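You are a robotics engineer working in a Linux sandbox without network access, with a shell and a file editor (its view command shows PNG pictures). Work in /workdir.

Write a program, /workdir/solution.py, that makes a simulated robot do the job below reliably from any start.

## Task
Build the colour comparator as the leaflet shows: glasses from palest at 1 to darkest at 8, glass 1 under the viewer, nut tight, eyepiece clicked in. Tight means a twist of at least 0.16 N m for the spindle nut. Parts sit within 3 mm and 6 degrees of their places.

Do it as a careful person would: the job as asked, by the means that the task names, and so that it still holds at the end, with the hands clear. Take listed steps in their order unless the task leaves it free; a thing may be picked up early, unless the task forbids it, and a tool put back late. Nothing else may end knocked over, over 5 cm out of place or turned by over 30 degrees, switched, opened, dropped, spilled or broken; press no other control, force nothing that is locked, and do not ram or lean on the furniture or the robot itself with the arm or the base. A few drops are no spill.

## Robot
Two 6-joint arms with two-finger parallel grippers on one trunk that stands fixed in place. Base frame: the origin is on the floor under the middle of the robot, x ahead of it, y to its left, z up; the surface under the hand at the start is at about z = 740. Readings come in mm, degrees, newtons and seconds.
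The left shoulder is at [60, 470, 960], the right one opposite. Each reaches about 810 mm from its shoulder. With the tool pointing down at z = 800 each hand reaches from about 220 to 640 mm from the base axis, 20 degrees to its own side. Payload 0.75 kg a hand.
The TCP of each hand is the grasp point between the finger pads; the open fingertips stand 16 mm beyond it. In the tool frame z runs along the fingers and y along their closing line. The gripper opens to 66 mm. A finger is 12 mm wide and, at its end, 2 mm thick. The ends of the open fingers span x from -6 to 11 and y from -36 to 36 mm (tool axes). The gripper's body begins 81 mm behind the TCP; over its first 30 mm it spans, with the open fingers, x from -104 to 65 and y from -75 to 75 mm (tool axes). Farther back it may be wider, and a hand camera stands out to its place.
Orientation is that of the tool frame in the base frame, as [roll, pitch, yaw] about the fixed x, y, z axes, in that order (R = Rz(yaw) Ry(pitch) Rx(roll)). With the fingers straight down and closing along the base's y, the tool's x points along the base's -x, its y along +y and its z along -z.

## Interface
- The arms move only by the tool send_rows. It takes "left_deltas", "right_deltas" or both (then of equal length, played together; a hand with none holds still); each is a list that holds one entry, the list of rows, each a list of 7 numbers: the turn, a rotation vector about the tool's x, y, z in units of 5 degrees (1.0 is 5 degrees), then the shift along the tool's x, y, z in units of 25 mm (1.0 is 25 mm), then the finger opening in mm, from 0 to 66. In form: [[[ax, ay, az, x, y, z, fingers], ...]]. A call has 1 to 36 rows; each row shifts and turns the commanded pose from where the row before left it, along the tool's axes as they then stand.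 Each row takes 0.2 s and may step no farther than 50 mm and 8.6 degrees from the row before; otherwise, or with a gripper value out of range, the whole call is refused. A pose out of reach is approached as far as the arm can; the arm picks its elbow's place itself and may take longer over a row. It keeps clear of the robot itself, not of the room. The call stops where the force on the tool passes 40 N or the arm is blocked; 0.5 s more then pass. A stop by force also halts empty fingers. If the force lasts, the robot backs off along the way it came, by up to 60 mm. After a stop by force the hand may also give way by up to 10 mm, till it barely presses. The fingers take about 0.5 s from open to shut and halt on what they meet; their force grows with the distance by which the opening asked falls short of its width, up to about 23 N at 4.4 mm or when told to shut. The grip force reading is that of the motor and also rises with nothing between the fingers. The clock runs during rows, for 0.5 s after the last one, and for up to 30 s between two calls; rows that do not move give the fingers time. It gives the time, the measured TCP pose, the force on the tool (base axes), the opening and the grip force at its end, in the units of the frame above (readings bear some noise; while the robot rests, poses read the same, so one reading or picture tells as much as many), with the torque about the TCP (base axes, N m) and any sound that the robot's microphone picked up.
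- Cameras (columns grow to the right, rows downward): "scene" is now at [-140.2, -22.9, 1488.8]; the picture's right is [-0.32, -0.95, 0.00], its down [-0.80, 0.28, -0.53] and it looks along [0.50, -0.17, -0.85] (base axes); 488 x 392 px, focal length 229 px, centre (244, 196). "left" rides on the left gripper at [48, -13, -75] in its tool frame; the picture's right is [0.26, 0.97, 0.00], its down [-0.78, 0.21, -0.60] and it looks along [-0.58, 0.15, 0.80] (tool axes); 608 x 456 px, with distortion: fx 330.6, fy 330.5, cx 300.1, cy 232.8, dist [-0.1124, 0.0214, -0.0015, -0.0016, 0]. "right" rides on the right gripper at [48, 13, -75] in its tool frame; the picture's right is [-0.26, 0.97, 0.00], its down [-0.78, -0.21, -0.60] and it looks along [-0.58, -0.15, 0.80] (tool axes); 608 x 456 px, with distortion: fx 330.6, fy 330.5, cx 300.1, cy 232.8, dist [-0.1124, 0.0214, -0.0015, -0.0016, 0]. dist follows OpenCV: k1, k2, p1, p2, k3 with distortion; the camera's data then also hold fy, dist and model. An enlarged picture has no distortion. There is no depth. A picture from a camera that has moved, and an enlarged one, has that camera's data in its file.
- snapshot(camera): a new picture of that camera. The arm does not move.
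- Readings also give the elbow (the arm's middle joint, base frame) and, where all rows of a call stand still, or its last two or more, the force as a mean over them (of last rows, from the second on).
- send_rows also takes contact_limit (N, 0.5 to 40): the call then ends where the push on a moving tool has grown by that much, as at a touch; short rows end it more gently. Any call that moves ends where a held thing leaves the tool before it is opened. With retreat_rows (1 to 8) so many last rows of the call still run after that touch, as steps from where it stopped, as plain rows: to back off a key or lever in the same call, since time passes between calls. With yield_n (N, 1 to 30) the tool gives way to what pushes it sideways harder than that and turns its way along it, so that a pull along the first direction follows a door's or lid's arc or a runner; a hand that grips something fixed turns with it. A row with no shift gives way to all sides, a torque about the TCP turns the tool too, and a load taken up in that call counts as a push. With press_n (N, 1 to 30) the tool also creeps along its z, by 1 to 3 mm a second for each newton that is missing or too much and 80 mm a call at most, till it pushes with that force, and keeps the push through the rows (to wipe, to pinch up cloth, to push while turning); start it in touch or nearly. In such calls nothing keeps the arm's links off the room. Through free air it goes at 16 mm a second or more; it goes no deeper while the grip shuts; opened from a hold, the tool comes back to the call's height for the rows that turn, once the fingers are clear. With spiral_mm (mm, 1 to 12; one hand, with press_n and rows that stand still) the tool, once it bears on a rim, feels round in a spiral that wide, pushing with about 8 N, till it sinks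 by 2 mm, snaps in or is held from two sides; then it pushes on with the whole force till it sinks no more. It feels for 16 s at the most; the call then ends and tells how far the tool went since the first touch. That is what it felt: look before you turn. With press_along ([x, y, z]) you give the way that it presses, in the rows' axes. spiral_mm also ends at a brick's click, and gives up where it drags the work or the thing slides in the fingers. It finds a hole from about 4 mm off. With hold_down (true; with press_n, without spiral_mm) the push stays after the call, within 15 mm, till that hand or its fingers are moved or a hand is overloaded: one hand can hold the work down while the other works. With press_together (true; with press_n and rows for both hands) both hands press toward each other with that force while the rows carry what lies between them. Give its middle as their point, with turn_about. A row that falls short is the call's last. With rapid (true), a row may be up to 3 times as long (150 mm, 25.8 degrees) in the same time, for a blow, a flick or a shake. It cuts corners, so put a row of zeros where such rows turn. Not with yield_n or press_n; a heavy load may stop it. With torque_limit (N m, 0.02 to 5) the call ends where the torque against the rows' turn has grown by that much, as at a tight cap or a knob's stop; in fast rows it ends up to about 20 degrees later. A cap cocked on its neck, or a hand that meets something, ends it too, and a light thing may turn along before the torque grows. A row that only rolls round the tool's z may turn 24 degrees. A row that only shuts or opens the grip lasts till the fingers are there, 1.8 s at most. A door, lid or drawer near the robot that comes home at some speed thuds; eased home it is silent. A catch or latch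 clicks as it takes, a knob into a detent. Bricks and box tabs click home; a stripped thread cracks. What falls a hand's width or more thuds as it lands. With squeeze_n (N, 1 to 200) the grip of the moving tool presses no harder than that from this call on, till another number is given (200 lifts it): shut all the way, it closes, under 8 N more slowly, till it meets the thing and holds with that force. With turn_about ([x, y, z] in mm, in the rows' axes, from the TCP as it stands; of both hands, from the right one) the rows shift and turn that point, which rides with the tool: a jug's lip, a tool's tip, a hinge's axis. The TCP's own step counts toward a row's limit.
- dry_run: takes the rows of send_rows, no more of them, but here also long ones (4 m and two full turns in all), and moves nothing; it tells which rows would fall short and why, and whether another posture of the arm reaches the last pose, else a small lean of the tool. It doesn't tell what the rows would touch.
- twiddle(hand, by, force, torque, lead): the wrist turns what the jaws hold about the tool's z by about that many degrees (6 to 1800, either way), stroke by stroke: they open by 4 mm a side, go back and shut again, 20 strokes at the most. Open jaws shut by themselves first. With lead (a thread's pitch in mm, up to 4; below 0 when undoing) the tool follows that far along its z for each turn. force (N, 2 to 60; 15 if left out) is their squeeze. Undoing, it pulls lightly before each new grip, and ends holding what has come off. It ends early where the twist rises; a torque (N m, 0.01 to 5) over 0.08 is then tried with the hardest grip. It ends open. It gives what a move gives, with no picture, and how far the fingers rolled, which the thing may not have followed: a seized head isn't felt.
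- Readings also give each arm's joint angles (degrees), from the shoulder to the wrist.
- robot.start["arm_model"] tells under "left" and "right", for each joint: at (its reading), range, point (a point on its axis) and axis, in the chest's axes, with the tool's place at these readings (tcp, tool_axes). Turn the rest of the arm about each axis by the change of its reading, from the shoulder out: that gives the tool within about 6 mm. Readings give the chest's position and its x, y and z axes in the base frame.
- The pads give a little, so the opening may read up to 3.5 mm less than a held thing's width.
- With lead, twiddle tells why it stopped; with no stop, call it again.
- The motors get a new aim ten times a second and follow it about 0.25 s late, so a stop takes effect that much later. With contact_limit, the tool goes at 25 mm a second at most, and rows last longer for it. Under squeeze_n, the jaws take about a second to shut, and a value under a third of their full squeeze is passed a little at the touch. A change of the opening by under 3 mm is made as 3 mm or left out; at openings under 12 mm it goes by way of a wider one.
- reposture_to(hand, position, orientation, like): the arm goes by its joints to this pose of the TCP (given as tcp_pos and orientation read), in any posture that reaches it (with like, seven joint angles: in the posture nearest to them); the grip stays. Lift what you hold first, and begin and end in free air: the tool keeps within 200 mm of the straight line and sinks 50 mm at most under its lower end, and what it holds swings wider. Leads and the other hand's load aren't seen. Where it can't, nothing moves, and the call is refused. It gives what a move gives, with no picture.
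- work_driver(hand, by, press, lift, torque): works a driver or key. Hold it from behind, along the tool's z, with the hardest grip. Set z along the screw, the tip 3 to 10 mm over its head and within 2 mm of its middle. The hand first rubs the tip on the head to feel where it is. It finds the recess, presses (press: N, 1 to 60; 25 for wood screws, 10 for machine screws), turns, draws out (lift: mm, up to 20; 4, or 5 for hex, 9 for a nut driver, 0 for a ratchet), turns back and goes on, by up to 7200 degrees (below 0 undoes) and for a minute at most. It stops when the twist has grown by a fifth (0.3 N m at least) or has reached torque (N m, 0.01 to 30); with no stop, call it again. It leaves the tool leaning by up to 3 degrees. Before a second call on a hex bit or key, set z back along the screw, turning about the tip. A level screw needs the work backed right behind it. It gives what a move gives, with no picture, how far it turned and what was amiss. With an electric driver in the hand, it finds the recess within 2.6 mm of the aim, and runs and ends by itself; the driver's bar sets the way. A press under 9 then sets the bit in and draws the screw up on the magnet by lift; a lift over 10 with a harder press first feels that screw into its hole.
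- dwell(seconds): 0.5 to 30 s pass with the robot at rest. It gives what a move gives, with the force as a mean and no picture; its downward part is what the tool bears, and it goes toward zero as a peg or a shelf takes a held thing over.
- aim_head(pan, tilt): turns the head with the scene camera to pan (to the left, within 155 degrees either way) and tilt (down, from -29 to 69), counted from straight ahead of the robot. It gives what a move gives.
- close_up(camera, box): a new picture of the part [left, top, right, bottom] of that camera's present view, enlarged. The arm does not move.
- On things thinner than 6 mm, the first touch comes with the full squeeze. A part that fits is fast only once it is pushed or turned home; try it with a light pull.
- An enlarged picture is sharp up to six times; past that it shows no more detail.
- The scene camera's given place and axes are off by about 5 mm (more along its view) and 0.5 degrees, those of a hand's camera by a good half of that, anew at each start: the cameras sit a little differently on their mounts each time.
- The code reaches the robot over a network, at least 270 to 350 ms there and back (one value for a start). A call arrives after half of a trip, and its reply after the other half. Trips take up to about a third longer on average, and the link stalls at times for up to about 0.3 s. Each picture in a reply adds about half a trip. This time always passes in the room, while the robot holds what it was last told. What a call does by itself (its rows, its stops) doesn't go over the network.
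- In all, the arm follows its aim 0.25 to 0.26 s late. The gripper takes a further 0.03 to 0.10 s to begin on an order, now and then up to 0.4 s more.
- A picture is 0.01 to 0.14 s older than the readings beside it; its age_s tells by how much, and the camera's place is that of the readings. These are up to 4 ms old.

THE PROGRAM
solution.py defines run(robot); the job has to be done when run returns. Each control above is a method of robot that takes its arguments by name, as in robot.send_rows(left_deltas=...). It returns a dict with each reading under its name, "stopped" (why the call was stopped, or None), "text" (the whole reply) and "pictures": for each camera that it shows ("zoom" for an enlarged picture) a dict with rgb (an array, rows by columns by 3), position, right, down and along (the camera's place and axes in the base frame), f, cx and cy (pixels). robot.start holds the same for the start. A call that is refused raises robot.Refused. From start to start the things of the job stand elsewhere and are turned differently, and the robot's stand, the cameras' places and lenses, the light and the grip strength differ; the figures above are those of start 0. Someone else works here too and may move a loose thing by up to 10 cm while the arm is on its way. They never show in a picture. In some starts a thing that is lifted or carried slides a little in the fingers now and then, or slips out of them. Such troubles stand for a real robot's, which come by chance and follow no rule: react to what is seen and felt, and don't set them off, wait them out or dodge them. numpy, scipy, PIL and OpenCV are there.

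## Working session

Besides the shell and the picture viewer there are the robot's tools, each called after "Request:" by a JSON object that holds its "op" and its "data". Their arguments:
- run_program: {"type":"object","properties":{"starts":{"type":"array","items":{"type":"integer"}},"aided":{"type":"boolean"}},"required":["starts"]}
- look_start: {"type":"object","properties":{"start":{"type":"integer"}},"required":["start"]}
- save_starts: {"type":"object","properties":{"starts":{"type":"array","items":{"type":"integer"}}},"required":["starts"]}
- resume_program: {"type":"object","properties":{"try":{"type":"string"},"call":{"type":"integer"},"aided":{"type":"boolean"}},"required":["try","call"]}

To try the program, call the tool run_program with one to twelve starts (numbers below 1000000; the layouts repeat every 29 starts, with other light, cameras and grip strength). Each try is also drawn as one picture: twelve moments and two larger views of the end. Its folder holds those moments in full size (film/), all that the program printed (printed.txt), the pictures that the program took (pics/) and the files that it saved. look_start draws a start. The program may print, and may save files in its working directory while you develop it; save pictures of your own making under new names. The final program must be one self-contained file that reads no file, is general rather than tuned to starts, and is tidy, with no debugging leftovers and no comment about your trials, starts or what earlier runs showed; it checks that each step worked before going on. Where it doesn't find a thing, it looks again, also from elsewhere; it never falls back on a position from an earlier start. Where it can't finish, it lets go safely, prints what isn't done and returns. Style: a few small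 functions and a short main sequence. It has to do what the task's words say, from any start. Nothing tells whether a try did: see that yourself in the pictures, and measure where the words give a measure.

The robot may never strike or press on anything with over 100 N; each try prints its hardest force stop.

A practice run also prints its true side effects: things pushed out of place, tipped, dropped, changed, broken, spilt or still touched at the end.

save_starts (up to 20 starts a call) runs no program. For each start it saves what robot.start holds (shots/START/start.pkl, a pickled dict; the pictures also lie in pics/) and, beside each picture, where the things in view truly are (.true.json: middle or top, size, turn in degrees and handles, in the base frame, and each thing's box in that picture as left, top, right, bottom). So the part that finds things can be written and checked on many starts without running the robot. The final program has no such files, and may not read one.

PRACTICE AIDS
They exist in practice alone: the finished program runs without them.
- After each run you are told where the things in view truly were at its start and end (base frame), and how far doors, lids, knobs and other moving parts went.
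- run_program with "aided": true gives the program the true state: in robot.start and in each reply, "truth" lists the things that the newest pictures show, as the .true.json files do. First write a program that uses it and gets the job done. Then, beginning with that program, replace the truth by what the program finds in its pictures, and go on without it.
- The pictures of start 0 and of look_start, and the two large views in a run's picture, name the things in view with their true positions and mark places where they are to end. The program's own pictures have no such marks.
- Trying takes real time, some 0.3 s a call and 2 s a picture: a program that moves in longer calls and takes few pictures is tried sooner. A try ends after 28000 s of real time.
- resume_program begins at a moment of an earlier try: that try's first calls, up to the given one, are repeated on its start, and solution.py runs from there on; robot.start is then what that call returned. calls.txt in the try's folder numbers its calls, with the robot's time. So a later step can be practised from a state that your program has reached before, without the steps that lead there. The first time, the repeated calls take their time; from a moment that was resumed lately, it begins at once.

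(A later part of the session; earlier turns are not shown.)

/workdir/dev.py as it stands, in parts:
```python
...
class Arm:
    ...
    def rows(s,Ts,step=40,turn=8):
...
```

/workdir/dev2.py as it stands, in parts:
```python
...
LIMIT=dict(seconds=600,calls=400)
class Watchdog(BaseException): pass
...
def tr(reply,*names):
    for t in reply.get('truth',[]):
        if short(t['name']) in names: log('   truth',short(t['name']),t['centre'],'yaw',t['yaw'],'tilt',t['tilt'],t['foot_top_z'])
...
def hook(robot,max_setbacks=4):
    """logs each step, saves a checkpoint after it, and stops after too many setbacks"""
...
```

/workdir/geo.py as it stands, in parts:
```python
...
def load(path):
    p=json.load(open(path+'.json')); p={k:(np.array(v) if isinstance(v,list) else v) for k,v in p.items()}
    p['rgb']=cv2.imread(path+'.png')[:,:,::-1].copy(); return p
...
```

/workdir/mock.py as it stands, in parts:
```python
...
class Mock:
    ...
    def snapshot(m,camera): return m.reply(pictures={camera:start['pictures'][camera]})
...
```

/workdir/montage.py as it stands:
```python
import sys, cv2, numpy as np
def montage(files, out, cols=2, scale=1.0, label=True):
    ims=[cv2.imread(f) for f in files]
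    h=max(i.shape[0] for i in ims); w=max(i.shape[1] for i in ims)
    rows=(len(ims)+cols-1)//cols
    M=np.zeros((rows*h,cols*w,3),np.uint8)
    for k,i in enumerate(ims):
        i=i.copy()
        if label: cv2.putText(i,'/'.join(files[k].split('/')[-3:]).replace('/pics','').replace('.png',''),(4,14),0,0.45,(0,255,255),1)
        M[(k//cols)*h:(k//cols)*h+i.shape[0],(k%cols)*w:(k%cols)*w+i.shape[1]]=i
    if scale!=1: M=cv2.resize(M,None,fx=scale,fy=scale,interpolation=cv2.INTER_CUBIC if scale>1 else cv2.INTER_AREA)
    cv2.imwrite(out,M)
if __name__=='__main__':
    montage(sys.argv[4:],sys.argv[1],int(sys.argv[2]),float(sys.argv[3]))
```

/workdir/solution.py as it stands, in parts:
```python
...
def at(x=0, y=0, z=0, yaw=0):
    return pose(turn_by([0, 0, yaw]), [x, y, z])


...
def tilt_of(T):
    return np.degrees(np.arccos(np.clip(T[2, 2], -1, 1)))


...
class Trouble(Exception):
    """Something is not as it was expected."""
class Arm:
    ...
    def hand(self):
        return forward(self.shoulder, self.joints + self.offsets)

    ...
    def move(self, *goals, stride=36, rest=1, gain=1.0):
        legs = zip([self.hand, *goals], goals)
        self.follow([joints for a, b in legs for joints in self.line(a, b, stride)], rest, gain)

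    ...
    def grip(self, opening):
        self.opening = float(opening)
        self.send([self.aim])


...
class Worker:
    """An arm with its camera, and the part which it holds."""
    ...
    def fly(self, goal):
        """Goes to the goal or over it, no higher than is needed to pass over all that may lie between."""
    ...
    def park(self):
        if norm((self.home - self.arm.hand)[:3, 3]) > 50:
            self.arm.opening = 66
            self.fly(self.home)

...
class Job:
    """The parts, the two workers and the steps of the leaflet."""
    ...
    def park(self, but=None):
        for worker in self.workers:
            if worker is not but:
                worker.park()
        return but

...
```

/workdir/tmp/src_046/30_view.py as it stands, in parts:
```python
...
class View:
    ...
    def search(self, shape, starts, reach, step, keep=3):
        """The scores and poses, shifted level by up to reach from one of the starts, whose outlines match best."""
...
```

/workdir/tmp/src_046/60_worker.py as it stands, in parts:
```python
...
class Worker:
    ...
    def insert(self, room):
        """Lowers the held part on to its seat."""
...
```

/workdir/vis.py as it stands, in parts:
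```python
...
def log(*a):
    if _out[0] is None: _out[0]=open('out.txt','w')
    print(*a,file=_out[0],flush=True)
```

```bash
cd /workdir && P=runs/046_start115/pics; python montage.py tmp/m.png 3 0.75 $P/543_zoom.png $P/569_zoom.png $P/574_zoom.png $P/576_zoom.png $P/602_zoom.png $P/655_zoom.png; cat exp_drop.py
```

```text
"""recovery test: lets a few parts fall at the top of their lift"""
import sys; sys.path.insert(0,'/workdir')
import dev2, vis
from vis import *
dev2.LIMIT.update(seconds=3000,calls=1500)
@dev2.dev
def run(robot):
    rng=np.random.default_rng(int(abs(sum(robot.start['left_tcp_pos'])+sum(robot.start['right_tcp_pos']))*10))
    drops=set(rng.choice(['filter',*GLASSES],2,replace=False))|set(rng.choice(['cover','nut','cell','shield','viewer','eyepiece'],3,replace=False))
    log('DROPS',sorted(map(str,drops)))
    fly=Worker.fly
    def dropping(self,goal):
        if self.held and self.held.name in drops:
            drops.discard(self.held.name); arm=self.arm
            arm.move(at(z=90)@arm.hand,stride=20)
            log('DROP',self.held.name,arm.hand[:3,3])
            arm.grip(arm.width+6); arm.grip(0)
            raise Trouble('test drop of '+self.held.name)
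        fly(self,goal)
    Worker.fly=dropping
    dev2.hook(robot,13); vis.run(robot)
```

View /workdir/tmp/m.png

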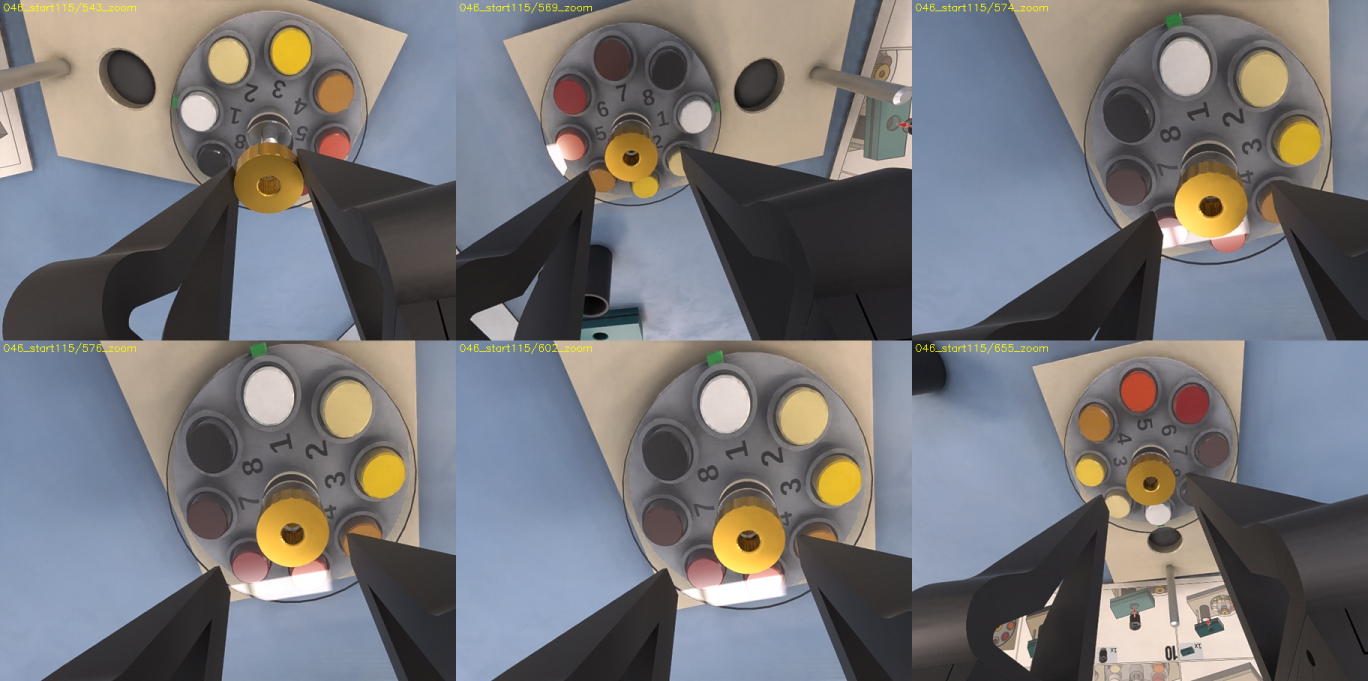

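```bash
cd /workdir && grep -l "left the tool" runs/*/printed.txt runs/*/out.txt 2>/dev/null | head -30; for f in $(grep -l "left the tool" runs/*/out.txt 2>/dev/null | head -14); do echo "== $f"; grep -B3 -m1 "left the tool" $f | cut -c1-150; done; cat exp_tip.py | head -60
```

```text
runs/034_start2/printed.txt
runs/034_start3/printed.txt
runs/035_start14/printed.txt
runs/035_start5/printed.txt
runs/035_start9/printed.txt
runs/037_start14/printed.txt
runs/039_start39/printed.txt
runs/040_start42/printed.txt
runs/044_start54/printed.txt
runs/045_start62/printed.txt
runs/045_start63/printed.txt
runs/045_start66/printed.txt
runs/045_start86/printed.txt
runs/046_start102/printed.txt
runs/046_start104/printed.txt
runs/046_start106/printed.txt
runs/027_start0/out.txt
runs/034_start2/out.txt
runs/034_start3/out.txt
runs/035_start14/out.txt
runs/035_start5/out.txt
runs/035_start9/out.txt
runs/037_start14/out.txt
runs/039_start22/out.txt
runs/039_start39/out.txt
runs/040_start35/out.txt
runs/040_start42/out.txt
runs/040_start46/out.txt
runs/040_start49/out.txt
runs/043_start51/out.txt
== runs/027_start0/out.txt
   truth wheel [476.0, -111.0, 795.0] yaw -92.0 tilt 0 [785.0, 804.0]
   truth cover [475.0, -110.0, 812.0] yaw 105.0 tilt 0 [804.0, 820.0]
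   truth nut [475.0, -110.0, 828.0] yaw 168.0 tilt 0 [821.0, 836.0]
   [192] send_rows STOPPED: stopped in row 36 (right hand): the held thing left the tool; the commanded pose is now the measured one
== runs/034_start2/out.txt
     lower 8 [-0.51 -0.19  0.96 -0.29 -0.35 -0.22] [3.1 1.4 5. ]
     lower 3 [-0.51 -0.6  -1.02 -0.49 -0.27 -0.17] [-7.6 -6.6  3.8]
     lower 0.3 [ 0.5   0.48  0.49 -0.21 -0.55 -0.28] [-3.1 -1.5  3. ]
   [59] send_rows STOPPED: stopped in row 9 (right hand): the held thing left the tool; the commanded pose is now the measured one
== runs/034_start3/out.txt
     lower 8 [-1.01  0.29  0.25  0.06  0.38 -0.48] [-13.8  14.2   2.5]
     lower 3 [ 0.22  0.57 -0.38  0.07  0.27  0.09] [-14.4  16.1   2.6]
     lower 0.3 [ 0.77 -0.28  1.94 -0.08 -0.02 -0.15] [-7.4  8.9  3.6]
   [59] send_rows STOPPED: stopped in row 12 (left hand): the held thing left the tool; the commanded pose is now the measured one
== runs/035_start14/out.txt
     lower 8 [ 0.26  0.32  0.46  0.4  -0.18 -0.1 ] [ 0.2 -0.2  3.7]
     lower 3 [-0.9  -0.78 -0.65  0.18  0.16  0.19] [-4.6 -3.5  3.8]
     lower 0.3 [-0.59 -0.69 -0.45  0.18  0.16  0.19] [-1.7 -2.6  5. ]
   [578] send_rows STOPPED: stopped in row 6 (right hand): the held thing left the tool; the commanded pose is now the measured one
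== runs/035_start5/out.txt
     lower 8 [-0.15 -0.45 -0.42 -0.67 -0.2  -0.3 ] [-15.3 -12.6   1.3]
     lower 3 [ 1.62  1.59  3.   -0.21 -0.74 -0.36] [3.4 3.2 4.6]
     lower 0.3 [ 0.05  0.4   0.16 -0.67 -0.18 -0.05] [-3.3 -3.1  3.3]
   [59] send_rows STOPPED: stopped in row 9 (right hand): the held thing left the tool; the commanded pose is now the measured one
== runs/035_start9/out.txt
     lower 8 [-0.09 -0.68 -3.35 -0.02  0.41  0.2 ] [-12.8 -15.9   2.4]
     lower 3 [ 0.22  0.31 -1.65  0.12  0.43  0.12] [-13.8 -17.3   1.6]
     lower 0.3 [-0.1   0.13 -0.05 -0.14  0.74  0.15] [-13.8 -16.8   2.2]
   [231] send_rows STOPPED: stopped in row 7 (right hand): the held thing left the tool; the commanded pose is now the measured one
== runs/037_start14/out.txt
     lower 8 [ 0.19  0.32  0.18  0.11 -0.25 -0.33] [-1.7 -2.7  3.3]
     lower 3 [ 0.16 -1.1  -0.54 -0.41 -0.07  0.12] [-3.5 -5.3  5.4]
     lower 0.3 [ 0.36  0.23  0.6   0.02 -0.09  0.13] [-2.4 -3.3  4.2]
   [673] send_rows STOPPED: stopped in row 7 (right hand): the held thing left the tool; the commanded pose is now the measured one
== runs/039_start22/out.txt
     lower 8 [0.44 1.37 2.61 0.39 0.1  0.5 ] [2.6 2.8 3.7]
     lower 3 [-0.3   0.33  0.03  0.07  0.53  0.21] [-8.4 -7.   4.1]
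     lower 0.3 [-0.88 -0.51 -1.81 -0.26  0.75  0.31] [-15.6 -11.2   3.9]
   [229] send_rows STOPPED: stopped in row 9 (right hand): the held thing left the tool; the commanded pose is now the measured one
== runs/039_start39/out.txt
     lower 8 [-0.54  0.36  0.07 -0.01 -0.14 -0.11] [-4.4 -2.1  4.1]
     lower 3 [-1.34  0.03 -0.61 -0.15  0.04 -0.13] [-9.5 -3.   4.3]
     lower 0.3 [ 0.91  0.41 -0.25  0.01 -0.51  0.04] [-3.8 -2.5  3.8]
   [550] send_rows STOPPED: stopped in row 6 (right hand): the held thing left the tool; the commanded pose is now the measured one
== runs/040_start35/out.txt
     lower 8 [-0.17 -2.04 -1.11 -0.13  0.12 -0.02] [-8.5 -8.   2.7]
     lower 3 [-0.38  0.46  0.78  0.45  0.33 -0.09] [-4.3 -3.   4.3]
     lower 0.3 [ 1.02  0.96  1.57  0.69 -0.12 -0.01] [2.2 2.8 4.5]
   [143] send_rows STOPPED: stopped in row 10 (right hand): the held thing left the tool; the commanded pose is now the measured one
== runs/040_start42/out.txt
     lower 8 [ 1.13 -0.18  0.51 -0.31 -0.27  0.12] [ 2.2 -1.6  3. ]
     lower 3 [ 0.15 -0.51 -1.4  -0.4  -0.01 -0.3 ] [-10.6   6.2   4.2]
     lower 0.3 [ 0.55 -0.38  0.39 -0.34 -0.09 -0.29] [ 1.1 -1.   4.1]
   [355] send_rows STOPPED: stopped in row 7 (left hand): the held thing left the tool; the commanded pose is now the measured one
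== runs/040_start46/out.txt
     lower 8 [ 0.05  0.68  0.56  0.18 -0.38 -0.03] [-3.2 -3.9  4.6]
     lower 3 [-0.49 -0.95 -1.22 -0.35 -0.17  0.04] [-9.3 -9.4  1.8]
     lower 0.3 [ 0.65 -0.09  0.36  0.03 -0.36 -0.39] [-4.2 -3.7  4.3]
   [132] send_rows STOPPED: stopped in row 9 (right hand): the held thing left the tool; the commanded pose is now the measured one
== runs/040_start49/out.txt
     lower 8 [-1.34 -0.19 -0.37  0.    0.34 -0.14] [-14.2  11.4   3.8]
     lower 3 [ 0.91 -1.5   0.59 -0.33 -0.36 -0.07] [ 2.9 -1.2  3.2]
     lower 0.3 [-0.31  0.73 -1.41  0.33  0.14  0.11] [-11.7   9.5   5. ]
   [101] send_rows STOPPED: stopped in row 9 (left hand): the held thing left the tool; the commanded pose is now the measured one
== runs/043_start51/out.txt
     lower 8 [ 0.25  1.18 -0.44 -0.35  0.27 -0.28] [-7.8 -8.6  5. ]
     lower 3 [ 0.28  1.07 -0.01 -0.32  0.39 -0.22] [-10.2 -12.5   5. ]
     lower 0.3 [ 0.06  0.69  0.81 -0.68  0.35 -0.18] [-7.5 -7.7  4.6]
   [225] send_rows STOPPED: stopped in row 7 (right hand): the held thing left the tool; the commanded pose is now the measured one
"""after the whole job: forced nudges of the viewer, then it is tipped on purpose and has to be put back"""
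import sys; sys.path.insert(0,'/workdir')
import dev2, vis
from vis import *
dev2.LIMIT.update(seconds=3100,calls=1500)
@dev2.dev
def run(robot):
    rng=np.random.default_rng(int(abs(sum(robot.start['left_tcp_pos'])+sum(robot.start['right_tcp_pos']))*10))
    square=Job.square; stage=[0]
    def show(): dev2.tr(robot.dwell(seconds=0.5),'base','viewer','eyepiece')
    def testing(self):
        square(self); v=self.viewer; show()
        if stage[0]==0:
            stage[0]=1; log('NORMAL JOB DONE',robot.n)
            for k in range(2):
                log('NUDGE',k); self.nudge(v); self.inspect(v,k); show()
        if stage[0]==1:
            stage[0]=2; deep=rng.choice([12,20,28]); log('TIP',deep)
            w,hand=self.choose(v,Room(self.parts,v).options(v.pose@at(-44,0,15),grasps_of(v,self.workers),5))
            grasp=inverse(self.base.pose)@hand; w.arm.opening=22
            w.hover(self.base,lambda: at(z=26)@self.base.pose@grasp)
            w.arm.lower(self.base.pose@grasp,[16,9,4,0,-deep/2,-deep]); w.arm.move(at(z=60)@w.arm.hand,stride=15)
            raise Trouble('test tip')
    Job.square=testing
    dev2.hook(robot,11); vis.run(robot)
```

```bash
cd /workdir && cat src/15_parts.py | head -210; cat dev2.py | head -120
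```

```text
# ---------------------------------------------------------------- the parts, in millimetres from the middle of their foot

TABLE = 740
GLASSES = ["white", "cream", "yellow", "gold", "orange", "red", "brown", "black"]
NUT_DOWN = 80  # the height of the tight nut on the base
CUPS = [at(yaw=-45 * k) @ at(42, 0, 4.85) for k in range(8)]


def base_shape():
    shape = Shape().block((-105, 105), (-66, 66), (0, 34))
    shape.drum(12, 34, 44, -40, rims=[1]).drum(4, 44, 87, -40, rims=[]).ring(2.8, 88, -40)
    shape.drum(4, 34, 102.5, 88, rims=[]).ring(2.5, 104, 88)
    return shape.ring(16.2, 34, 2).ring(17.2, 34, 52)


def wheel_shape():
    shape = Shape().drum(58, 0, 4, rims=[1], sides=False).drum(12, 4, 19, rims=[1]).ring(4.4, 19)
    for cup in CUPS:
        shape.drum(13.55, 4, 10.6, *cup[:2, 3], rims=[1], sides=False).ring(7.5, 4.85, *cup[:2, 3], mouth=(9.5, 9.4))
    return shape


def cover_shape():
    return Shape().drum(56, 0, 2, rims=[1], sides=False).drum(13.1, 4.7, 14.3).ring(56, 0.1)


def round_shapes():
    return {"filter": Shape().drum(15, 0, 13, bevel=0.8),
            "nut": Shape().drum(13.65, 3.7, 15).drum(8.6, 0, 3.7, sides=False, rims=[0]).ring(4.85, 15),
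            "cell": Shape().drum(16.3, 0, 68.5, rims=[0]).drum(16.5, 68.5, 73.5).ring(15, 75),
            "shield": Shape().drum(20.45, 0.6, 69.2).ring(17, 69).ring(17, 1, mouth=(16.6, 69)),
            "eyepiece": Shape().drum(10.9, 0.6, 10.6, rims=[0]).drum(13.8, 10.6, 32.8, rims=[0]).drum(15, 32.8, 41),
            **{name: Shape().drum(10, 0, 14, bevel=0.8) for name in GLASSES}}


# By part: half its width where it is gripped and the fingertips' height there; what it sits on, where, and how deep.
FITTING = {"base": (12, 37, None, None, 0),
           "filter": (15, 5.5, "base", at(2, 0, 30), 4),
           "wheel": (12, 8, "base", at(-40, 0, 44), 44),
           **{name: (10, 6.5, "wheel", cup, 5.75) for name, cup in zip(GLASSES, CUPS)},
           "cover": (13, 6, "base", at(-40, 0, 64), 24),
           "nut": (14, 5.5, "base", at(-40, 0, 87), 2),
           "cell": (16.5, 58, "base", at(52, 0, 22.7), 11.3),
           "shield": (20.5, 52, "base", at(52, 0, 34.7), 63),
           "viewer": (26, 11, "base", at(42.5, 0, 95), 9.7),
           "eyepiece": (14, 19, "viewer", at(-6.5, 0, 15.4), 10.6)}


class Part:
    """A part and its pose; once it is mounted, it keeps its place on its anchor."""

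    def __init__(self, name, shape, parts):
        self.name, self.shape = name, shape
        self.radius, self.grip, anchor, self.seat, self.depth = FITTING[name]
        self.anchor, self.place, self.floor = parts.get(anchor), None, TABLE
        self.studied = self.mounted = self.checked = False  # seen loose from near by; put on its seat; seen to sit right
        self.corners = np.vstack([np.zeros(3), *(solid.corners for solid in shape.solids)])
        self.height, self.span = float(self.corners[:, 2].max()), float(norm(self.corners[:, :2], axis=1).max())
        self.handle = 16 if name == "viewer" else 0  # the viewer is held toward its post, where it needs the most push
        self.tries, self.play = collections.Counter(), 9 if name == "wheel" else 3
        self.spins = np.array([at(-40 * (name == "base"), yaw=yaw) for yaw in range(0, 360, 360 if name == "viewer" else 10)])

    @property
    def pose(self):
        return self.anchor.pose @ self.place if self.mounted else self.place

    @pose.setter
    def pose(self, T):
        if self.mounted:
            self.place = self.place @ at(yaw=yaw_of(inverse(self.pose) @ T))
            self.anchor.pose = T @ inverse(self.place)
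        else:
            self.place = T

    def seated(self, T):
        """The place on its anchor which the part has when it sits on its seat, turned as in T."""
        return self.seat @ at(yaw=yaw_of(inverse(self.anchor.pose @ self.seat) @ T))

    def middle(self, T):
        return apply(T, [0, 0, self.height / 2])

    def grounded(self, turn, floor):
        """The pose of the part, so turned, when it rests on a floor with its middle over the origin."""
        T = pose(turn) @ at(z=-self.height / 2)
        return at(z=floor - apply(T, self.corners)[:, 2].min()) @ T

    def resting(self, yaw=0, tilt=0, floor=TABLE):
        return self.grounded(turn_by([0, 0, yaw]) @ turn_by([0, tilt, 0]), floor)

    def stances(self, floor):
        """The poses in which the part may rest on that floor, in groups: upright, lying and on its head."""
        upright = {"base": range(0, 360, 6), "viewer": range(0, 360, 8), "wheel": range(0, 45, 5)}.get(self.name, [0])
        lying = range(0, 180 if self.name in ("filter", "shield", *GLASSES) else 360, 15)
        groups = [(0, upright)] + [(88, lying)] * (self.span < 25) + [(180, [0])] * (self.name == "eyepiece")
        return [[self.resting(yaw, tilt, floor) for yaw in yaws] for tilt, yaws in groups]

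    def settled(self, T):
        """The nearest pose to T in which the part stands, lies or stands on its head."""
        tipped = (0, 88, 180)[round(tilt_of(T) / 90)] - tilt_of(T)
        turn = turn_by(tipped * unit(np.cross([0, 0, 1], T[:3, 2]))) @ T[:3, :3]
        return at(*self.middle(T)[:2]) @ self.grounded(turn, self.floor)

    def twin(self, T):
        """The pose T, end for end."""
        return self.settled(T @ at(z=self.height) @ pose(turn_by([0, 180, 0])))

    def found_at(self, T, floor):
        """Takes up a pose seen from afar, which cannot tell how the part lies as well as an earlier look from near by."""
        old, self.floor = self.place, floor
        stayed = old is not None and norm(self.middle(T) - self.middle(old)) < 12
        if not (stayed and self.studied):
            self.place, self.studied = self.twin(T) if stayed and T[:3, 2] @ old[:3, 2] < -0.7 else T, False

    def level(self):
        """Takes the part, or what carries it, to rest flat."""
        if self.mounted:
            self.anchor.level()
        else:
            self.place = self.settled(self.place)

    def bodies(self, T=None):
        return [(solid, self.pose if T is None else T) for solid in self.shape.solids]


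class Kit(dict):
    """The parts by name, in the leaflet's order, and the outline of the table."""

    def __init__(self):
        viewer = Shape().block((-55.5, 55.5), (-25.8, 25.8), (0, 26)).ring(12.3, 26, -6.5).ring(11.2, 25.8, -6.5)
        shapes = dict(round_shapes(), base=base_shape(), wheel=wheel_shape(), cover=cover_shape(), viewer=viewer)
        for name in FITTING:
            self[name] = Part(name, shapes[name], self)
        self.table = None

    def bodies(self, *but):
        return [body for part in self.values() if part.pose is not None and part not in but for body in part.bodies()]

    def margin(self, points):
        """How far the nearest of these points lies inside the table's edge."""
        return min(cv2.pointPolygonTest(self.table, point[:2].tolist(), True) for point in points)


def finger_solids(opening):
    """The two fingers in the tool frame."""
    sections = [(16, -2.2, 7.8, 0, 1.5), (-25, -15.1, 16.7, 3.2, 18.5), (-43, -21, 30, 4.5, 22), (-60, -25, 30, 5, 23)]
    return [Solid([(x, side * (opening / 2 + y), z) for z, *edges in pair for x in edges[:2] for y in edges[2:]])
            for side in (1, -1) for pair in itertools.pairwise(sections)]


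def fingertip_shape(opening):
    shape = Shape()
    for side in (1, -1):
        corners = np.array([(-12, 2.4, -15), (-2.2, 0, 16), (7.8, 0, 16), (7.8, 1.45, 16), (14.5, 14.4, -15)])
        corners = (corners + [0, opening / 2, 0]) * [1, side, 1]
        shape.line(*corners[:2]).line(*corners[1:3]).line(*corners[3:])
    return shape
"""dev harness: call counting, checkpoints, logging"""
import sys; sys.path.insert(0,'/workdir')
from vis import *
import json,time
LIMIT=dict(seconds=600,calls=400)
class Watchdog(BaseException): pass
class Rec:
    def __init__(s,robot,n=0):
        s._r=robot; s.start=robot.start; s.Refused=robot.Refused; s.n=n; s.calls=[]; s.last=robot.start; s.t0=time.time()
    def __getattr__(s,n):
        if n.startswith('__'): raise AttributeError(n)
        def f(**k):
            if time.time()-s.t0>LIMIT['seconds'] or len(s.calls)>LIMIT['calls']: raise Watchdog('out of time')
            r=getattr(s._r,n)(**k); s.n+=1
            s.calls.append(dict(n=s.n,name=n,args=k,reply={a:b for a,b in r.items() if a!='pictures'}))
            if 'clock' in r: s.last=r
            if r.get('heard'): log('   [%d] HEARD'%s.n,r['heard'])
            if r.get('stopped'): log('   [%d] %s STOPPED: %s'%(s.n,n,r['stopped']))
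            return r
        return f
class _P(pickle.Pickler):
    def persistent_id(s,o): return 'robot' if isinstance(o,Rec) else None
def save_state(rec,obj,name):
    with open(f'state_{name}.pkl','wb') as f: _P(f).dump((rec.n,obj))
    pickle.dump(rec.calls,open('calls.pkl','wb'))
    log('CHECKPOINT',name,'call',rec.n)
def load_state(rec,path):
    class U(pickle.Unpickler):
        def persistent_load(s,p): return rec
    rec.n,obj=U(open(path,'rb')).load(); return obj
def truth_parts(start,parts):
    for f in glob.glob(f'/workdir/shots/{start}/pics/*.true.json'):
        for t in json.load(open(f))['things']:
            n=short(t['name'])
            if n: parts[n].pose=true_pose(t,parts[n])
def tr(reply,*names):
    for t in reply.get('truth',[]):
        if short(t['name']) in names: log('   truth',short(t['name']),t['centre'],'yaw',t['yaw'],'tilt',t['tilt'],t['foot_top_z'])
def dev(f):
    def run(robot):
        rec=Rec(robot); trace_fits(log=log)
        try: f(rec)
        except BaseException:
            import traceback; log(traceback.format_exc()); print('EXCEPTION',traceback.format_exc()[-300:])
        pickle.dump(rec.calls,open('calls.pkl','wb'))
    return run
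def from_old(robot,path):
    """a Job from a state pickled with the first classes"""
    W=load_state(robot,path); job=Job(robot); old=W['right'].parts
    for w in job.workers:
        o=W[w.arm.side]
        for k in ('opening','offsets','aim','way','joints','width'): setattr(w.arm,k,getattr(o.arm,k))
        for k in ('mount','given_mount','spread','joints','lens'): setattr(w.eye,k,getattr(o.eye,k))
    for n,p in job.parts.items(): p.pose=old[n].__dict__['pose']
    return job
def hook(robot,max_setbacks=4):
    """logs each step, saves a checkpoint after it, and stops after too many setbacks"""
    import vis
    attempt=Job.attempt
    def traced(self,step,*a):
        name=step.__name__+''.join('_'+str(getattr(x,'name',x)) for x in a)
        log('STEP',name,'clock',robot.last.get('clock'),'call',robot.n,'real %.0f cpu %.0f'%(time.time()-robot.t0,time.process_time()))
        def once(*b):
            if self.setbacks>max_setbacks and step.__name__!='withdraw': raise Watchdog('too many setbacks')
            return step(*b)
        ok=attempt(self,once,*a)
        tr(robot.last,*[x.name for x in a if isinstance(x,Part)],*{'turn_wheel':['wheel','base'],'tighten':['nut','wheel'],'click':['eyepiece'],'place_base':['base']}.get(step.__name__,[]))
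        if step.__name__=='get_bearings': log('  offsets',[w.arm.offsets for w in self.workers],'head',gap(self.head_error@self.base.pose,self.base.pose),self.base.pose[:3,3],yaw_of(self.base.pose))
        if step.__name__!='withdraw':
            g=self.glance; save_state(robot,self,name)
        return ok
    Job.attempt=traced
def resume(robot,path,after):
    """goes on with the steps that follow the step named after"""
    import vis
    job=load_state(robot,path); renew(job); skip=[True]; traced=Job.attempt; init=Job.__init__
    def attempt(self,step,*a):
        name=step.__name__+''.join('_'+str(getattr(x,'name',x)) for x in a)
        if skip[0]:
            skip[0]=name!=after; return True
        return traced(self,step,*a)
    Job.attempt=attempt; job.setbacks=0
    Job.__new__=lambda cls,*a: job; Job.__init__=lambda self,robot: None
    vis.run(robot)
def renew(job):
    """brings a pickled job up to the present classes"""
    K=Kit(); K.table=getattr(job.parts,'table',None)
    for n,p in job.parts.items():
        for k,v in K[n].__dict__.items():
            if k not in('anchor','mounted','place','tries','floor') and not(k=='seat' and p.mounted) or k not in p.__dict__: setattr(p,k,v)
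        K[n]=p
    job.parts=K; job.stale=True
    for w in job.workers: w.parts=K
def overviews(run):
    """the mosaics that a run took, by call number"""
    from PIL import Image
    C=pickle.load(open(f'/workdir/runs/{run}/calls.pkl','rb')); out={}
    def pic(n,cam):
        F=sorted((f for f in glob.glob(f'/workdir/runs/{run}/pics/*.png') if '/000_' not in f),key=lambda f:int(os.path.basename(f).split('_')[0]))
        N=[c['n'] for c in C if c['name'] in('snapshot','close_up')]; f=F[N.index(n)+len(F)-len(N)]
        return dict(json.load(open(f[:-3]+'json')),rgb=np.array(Image.open(f).convert('RGB')))
    for k,c in enumerate(C):
        if c['name']=='snapshot' and C[k+1:] and C[k+1]['name']=='close_up' and C[k+1]['args']['camera']=='scene':
            tiles=list(itertools.takewhile(lambda d:d['name']=='close_up' and d['args']['camera']=='scene',C[k+1:]))
            out[c['n']]=lambda c=c,tiles=tiles: mosaic(pic(c['n'],'scene'),[pic(t['n'],'zoom') for t in tiles])
    return out
def offline_state(path):
    r=Rec.__new__(Rec); job=load_state(r,path); renew(job); return job
def resume_later(robot,path,after,n):
    """as resume, but the robot has gone on since the checkpoint"""
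    global load_state
    plain=load_state
    def load_state(robot,path):
        job=plain(robot,path); robot.n=n
        for w in job.workers:
            w.arm.read(robot.start); w.arm.aim=w.arm.joints; w.arm.way=np.zeros(6); w.arm.opening=max(w.arm.width,40)
        return job
    resume(robot,path,after)
```

```bash
cd /workdir && python - <<'E' 2>&1 | head -50
import sys; sys.path.insert(0,'/workdir')
from vis import *
import re
for f in sorted(glob.glob('runs/0[34]*/calls.pkl')):
    try: C=pickle.load(open(f,'rb'))
    except Exception as e: continue
    for k,d in enumerate(C):
        s=d['reply'].get('stopped') or ''
        if 'left the tool' in s:
            a=d['args']; side='right' if 'right_deltas' in a else 'left'; rows=np.array(a[side+'_deltas'][0])
            n=int(re.search(r'row (\d+)',s).group(1)); L=np.linalg.norm(rows[:,3:6],axis=1)*25
            # last grip
            j=max(i for i in range(k) if C[i]['name']=='send_rows' and side+'_deltas' in C[i]['args'] and C[i]['args'][side+'_deltas'][0][-1][6]>0)
            p0=np.array(C[j+1]['reply'].get(side+'_tcp_pos',[0,0,0])); p=np.array(d['reply'][side+'_tcp_pos'])
            print(f[5:-10],d['n'],'row',n,'of',len(rows),'len %.0f of %.0f'%(L[:n].sum(),L.sum()),'calls since grip',k-j-1,'w',C[k-1]['reply'].get(side+'_width'),'from',p0.round(),'at',p.round(),'t %.1f'%(d['reply']['clock']-C[j+1]['reply'].get('clock',0)))
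E
```

```text
034_start2 59 row 9 of 18 len 118 of 199 calls since grip 1 w 23.7 from [577. -57. 796.] at [495. -68. 794.] t 3.1
034_start3 59 row 12 of 16 len 156 of 180 calls since grip 1 w 23.4 from [516.   3. 796.] at [390.   1. 795.] t 3.9
035_start14 578 row 6 of 8 len 107 of 125 calls since grip 1 w 26.8 from [ 341. -216.  759.] at [ 340. -218.  842.] t 2.6
035_start5 59 row 9 of 9 len 93 of 93 calls since grip 1 w 23.8 from [522. -92. 797.] at [ 471. -139.  795.] t 3.0
035_start9 231 row 7 of 8 len 82 of 82 calls since grip 1 w 23.7 from [450.  -2. 796.] at [401. -29. 797.] t 2.6
037_start14 673 row 7 of 7 len 113 of 113 calls since grip 1 w 26.8 from [ 387. -241.  765.] at [ 386. -241.  861.] t 2.7
039_start22 229 row 9 of 10 len 100 of 100 calls since grip 1 w 23.3 from [562. -26. 784.] at [504. -71. 785.] t 3.1
039_start39 550 row 6 of 9 len 115 of 151 calls since grip 1 w 24.6 from [ 567. -271.  760.] at [ 566. -272.  837.] t 2.5
040_start35 143 row 10 of 10 len 100 of 100 calls since grip 1 w 23.8 from [486. -47. 797.] at [415. -72. 793.] t 3.0
040_start42 355 row 7 of 7 len 116 of 116 calls since grip 1 w 22.6 from [600. 262. 768.] at [599. 264. 856.] t 3.1
040_start46 132 row 9 of 9 len 90 of 90 calls since grip 1 w 23.5 from [526. -32. 797.] at [467. -56. 796.] t 2.9
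040_start46 156 row 10 of 10 len 100 of 100 calls since grip 1 w 23.5 from [496. -48. 796.] at [427. -76. 794.] t 3.2
040_start49 101 row 9 of 9 len 93 of 93 calls since grip 1 w 23.7 from [541.  12. 793.] at [532.  77. 793.] t 3.0
040_start49 125 row 9 of 9 len 96 of 96 calls since grip 1 w 23.7 from [522.  36. 794.] at [521. 107. 794.] t 3.0
043_start51 225 row 7 of 9 len 90 of 90 calls since grip 1 w 23.5 from [590.  -6. 791.] at [548. -43. 792.] t 2.6
043_start51 279 row 9 of 9 len 83 of 83 calls since grip 1 w 23.5 from [531. -67. 787.] at [ 483. -100.  787.] t 3.0
043_start67 154 row 8 of 8 len 81 of 81 calls since grip 1 w 23.7 from [524. -23. 797.] at [485. -59. 797.] t 2.6
044_start54 571 row 7 of 8 len 125 of 125 calls since grip 1 w 26.9 from [ 349. -184.  763.] at [ 347. -185.  857.] t 2.6
045_start61 95 row 8 of 9 len 91 of 91 calls since grip 1 w 23.8 from [483.  21. 802.] at [423.   8. 801.] t 2.8
045_start62 675 row 1 of 15 len 11 of 138 calls since grip 2 w 51.9 from [ 319. -381.  767.] at [ 319. -376.  858.] t 4.3
045_start63 522 row 7 of 9 len 127 of 145 calls since grip 1 w 24.5 from [ 525. -358.  761.] at [ 526. -356.  848.] t 2.7
045_start66 756 row 6 of 9 len 99 of 135 calls since grip 1 w 31.6 from [ 353. -451.  814.] at [ 352. -452.  883.] t 2.6
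045_start86 692 row 7 of 7 len 102 of 102 calls since grip 1 w 51.8 from [ 335. -340.  766.] at [ 333. -341.  854.] t 3.3
```

```bash
cd /workdir && cat > exp_wheel.py <<'E'
"""recovery test: lets the wheel fall twice near the top of its lift, and ends when it is mounted and turned"""
import sys; sys.path.insert(0,'/workdir')
import dev2, vis
from vis import *
dev2.LIMIT.update(seconds=1100,calls=620)
@dev2.dev
def run(robot):
    rng=np.random.default_rng(int(abs(sum(robot.start['left_tcp_pos'])+sum(robot.start['right_tcp_pos']))*10))
    drops=[2]; fly=Worker.fly; turn=Job.turn_wheel
    def dropping(self,goal):
        if self.held and self.held.name=='wheel' and drops[0] and self.arm.hand[2,3]<790:
            drops[0]-=1; arm=self.arm
            arm.move(at(z=rng.uniform(70,110))@arm.hand,stride=20)
            log('DROP',self.held.name,arm.hand[:3,3],'tilt',tilt_of(arm.hand@self.hold))
            arm.grip(arm.width+4); arm.grip(0); dev2.tr(robot.dwell(seconds=0.5),'wheel')
            raise Trouble('test drop of '+self.held.name)
        fly(self,goal)
    def turn_wheel(self):
        turn(self); self.park(); dev2.tr(robot.snapshot(camera='scene'),'wheel','base','filter'); print('WHEEL DONE'); raise dev2.Watchdog('end of test')
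    Worker.fly=dropping; Job.turn_wheel=turn_wheel
    dev2.hook(robot,13); vis.run(robot)
E
cat vis.py | head -20; printf "import sys; sys.path.insert(0,'/workdir')\nfrom exp_wheel import run\n" > solution.py; python -c "import exp_wheel"
```

```text
"""dev: load the src parts into one namespace + drawing helpers"""
import glob,pickle,sys,os
_ns=globals()
for _f in sorted(glob.glob('/workdir/src/*.py')): exec(compile(open(_f).read(),_f,'exec'),_ns)
np.set_printoptions(precision=2,suppress=True,linewidth=170)
def undist(p):
    if 'dist' not in p: return p
    K=np.array([[p['f'],0,p['cx']-.5],[0,p['fy'],p['cy']-.5],[0,0,1]]); K2=K.copy(); K2[1,1]=p['f']
    q=dict(p,rgb=cv2.undistort(p['rgb'],K,np.array(p['dist'],float),None,K2)); del q['dist']; return q
def overlay(view,items,img=None,scale=1,text=''):
    if img is None: img=cv2.resize(view.rgb[:,:,::-1],None,fx=scale,fy=scale,interpolation=cv2.INTER_CUBIC)
    for k,(shape,T) in enumerate(items):
        _,px,_=view.outline(shape,T)
        for u in px: cv2.circle(img,tuple(int(round(v)) for v in (u+.5)*scale-.5),1,[(0,255,0),(255,0,255),(0,255,255)][k%3],-1)
    if text: cv2.putText(img,text,(3,30),0,.5,(0,0,255),1)
    return img
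def grid(ims,cols,fn='/workdir/tmp/m.png',scale=1):
    h=max(i.shape[0] for i in ims); w=max(i.shape[1] for i in ims); rows=(len(ims)+cols-1)//cols
    M=np.zeros((rows*h,cols*w,3),np.uint8)
    for k,i in enumerate(ims): M[(k//cols)*h:(k//cols)*h+i.shape[0],(k%cols)*w:(k%cols)*w+i.shape[1]]=i
```

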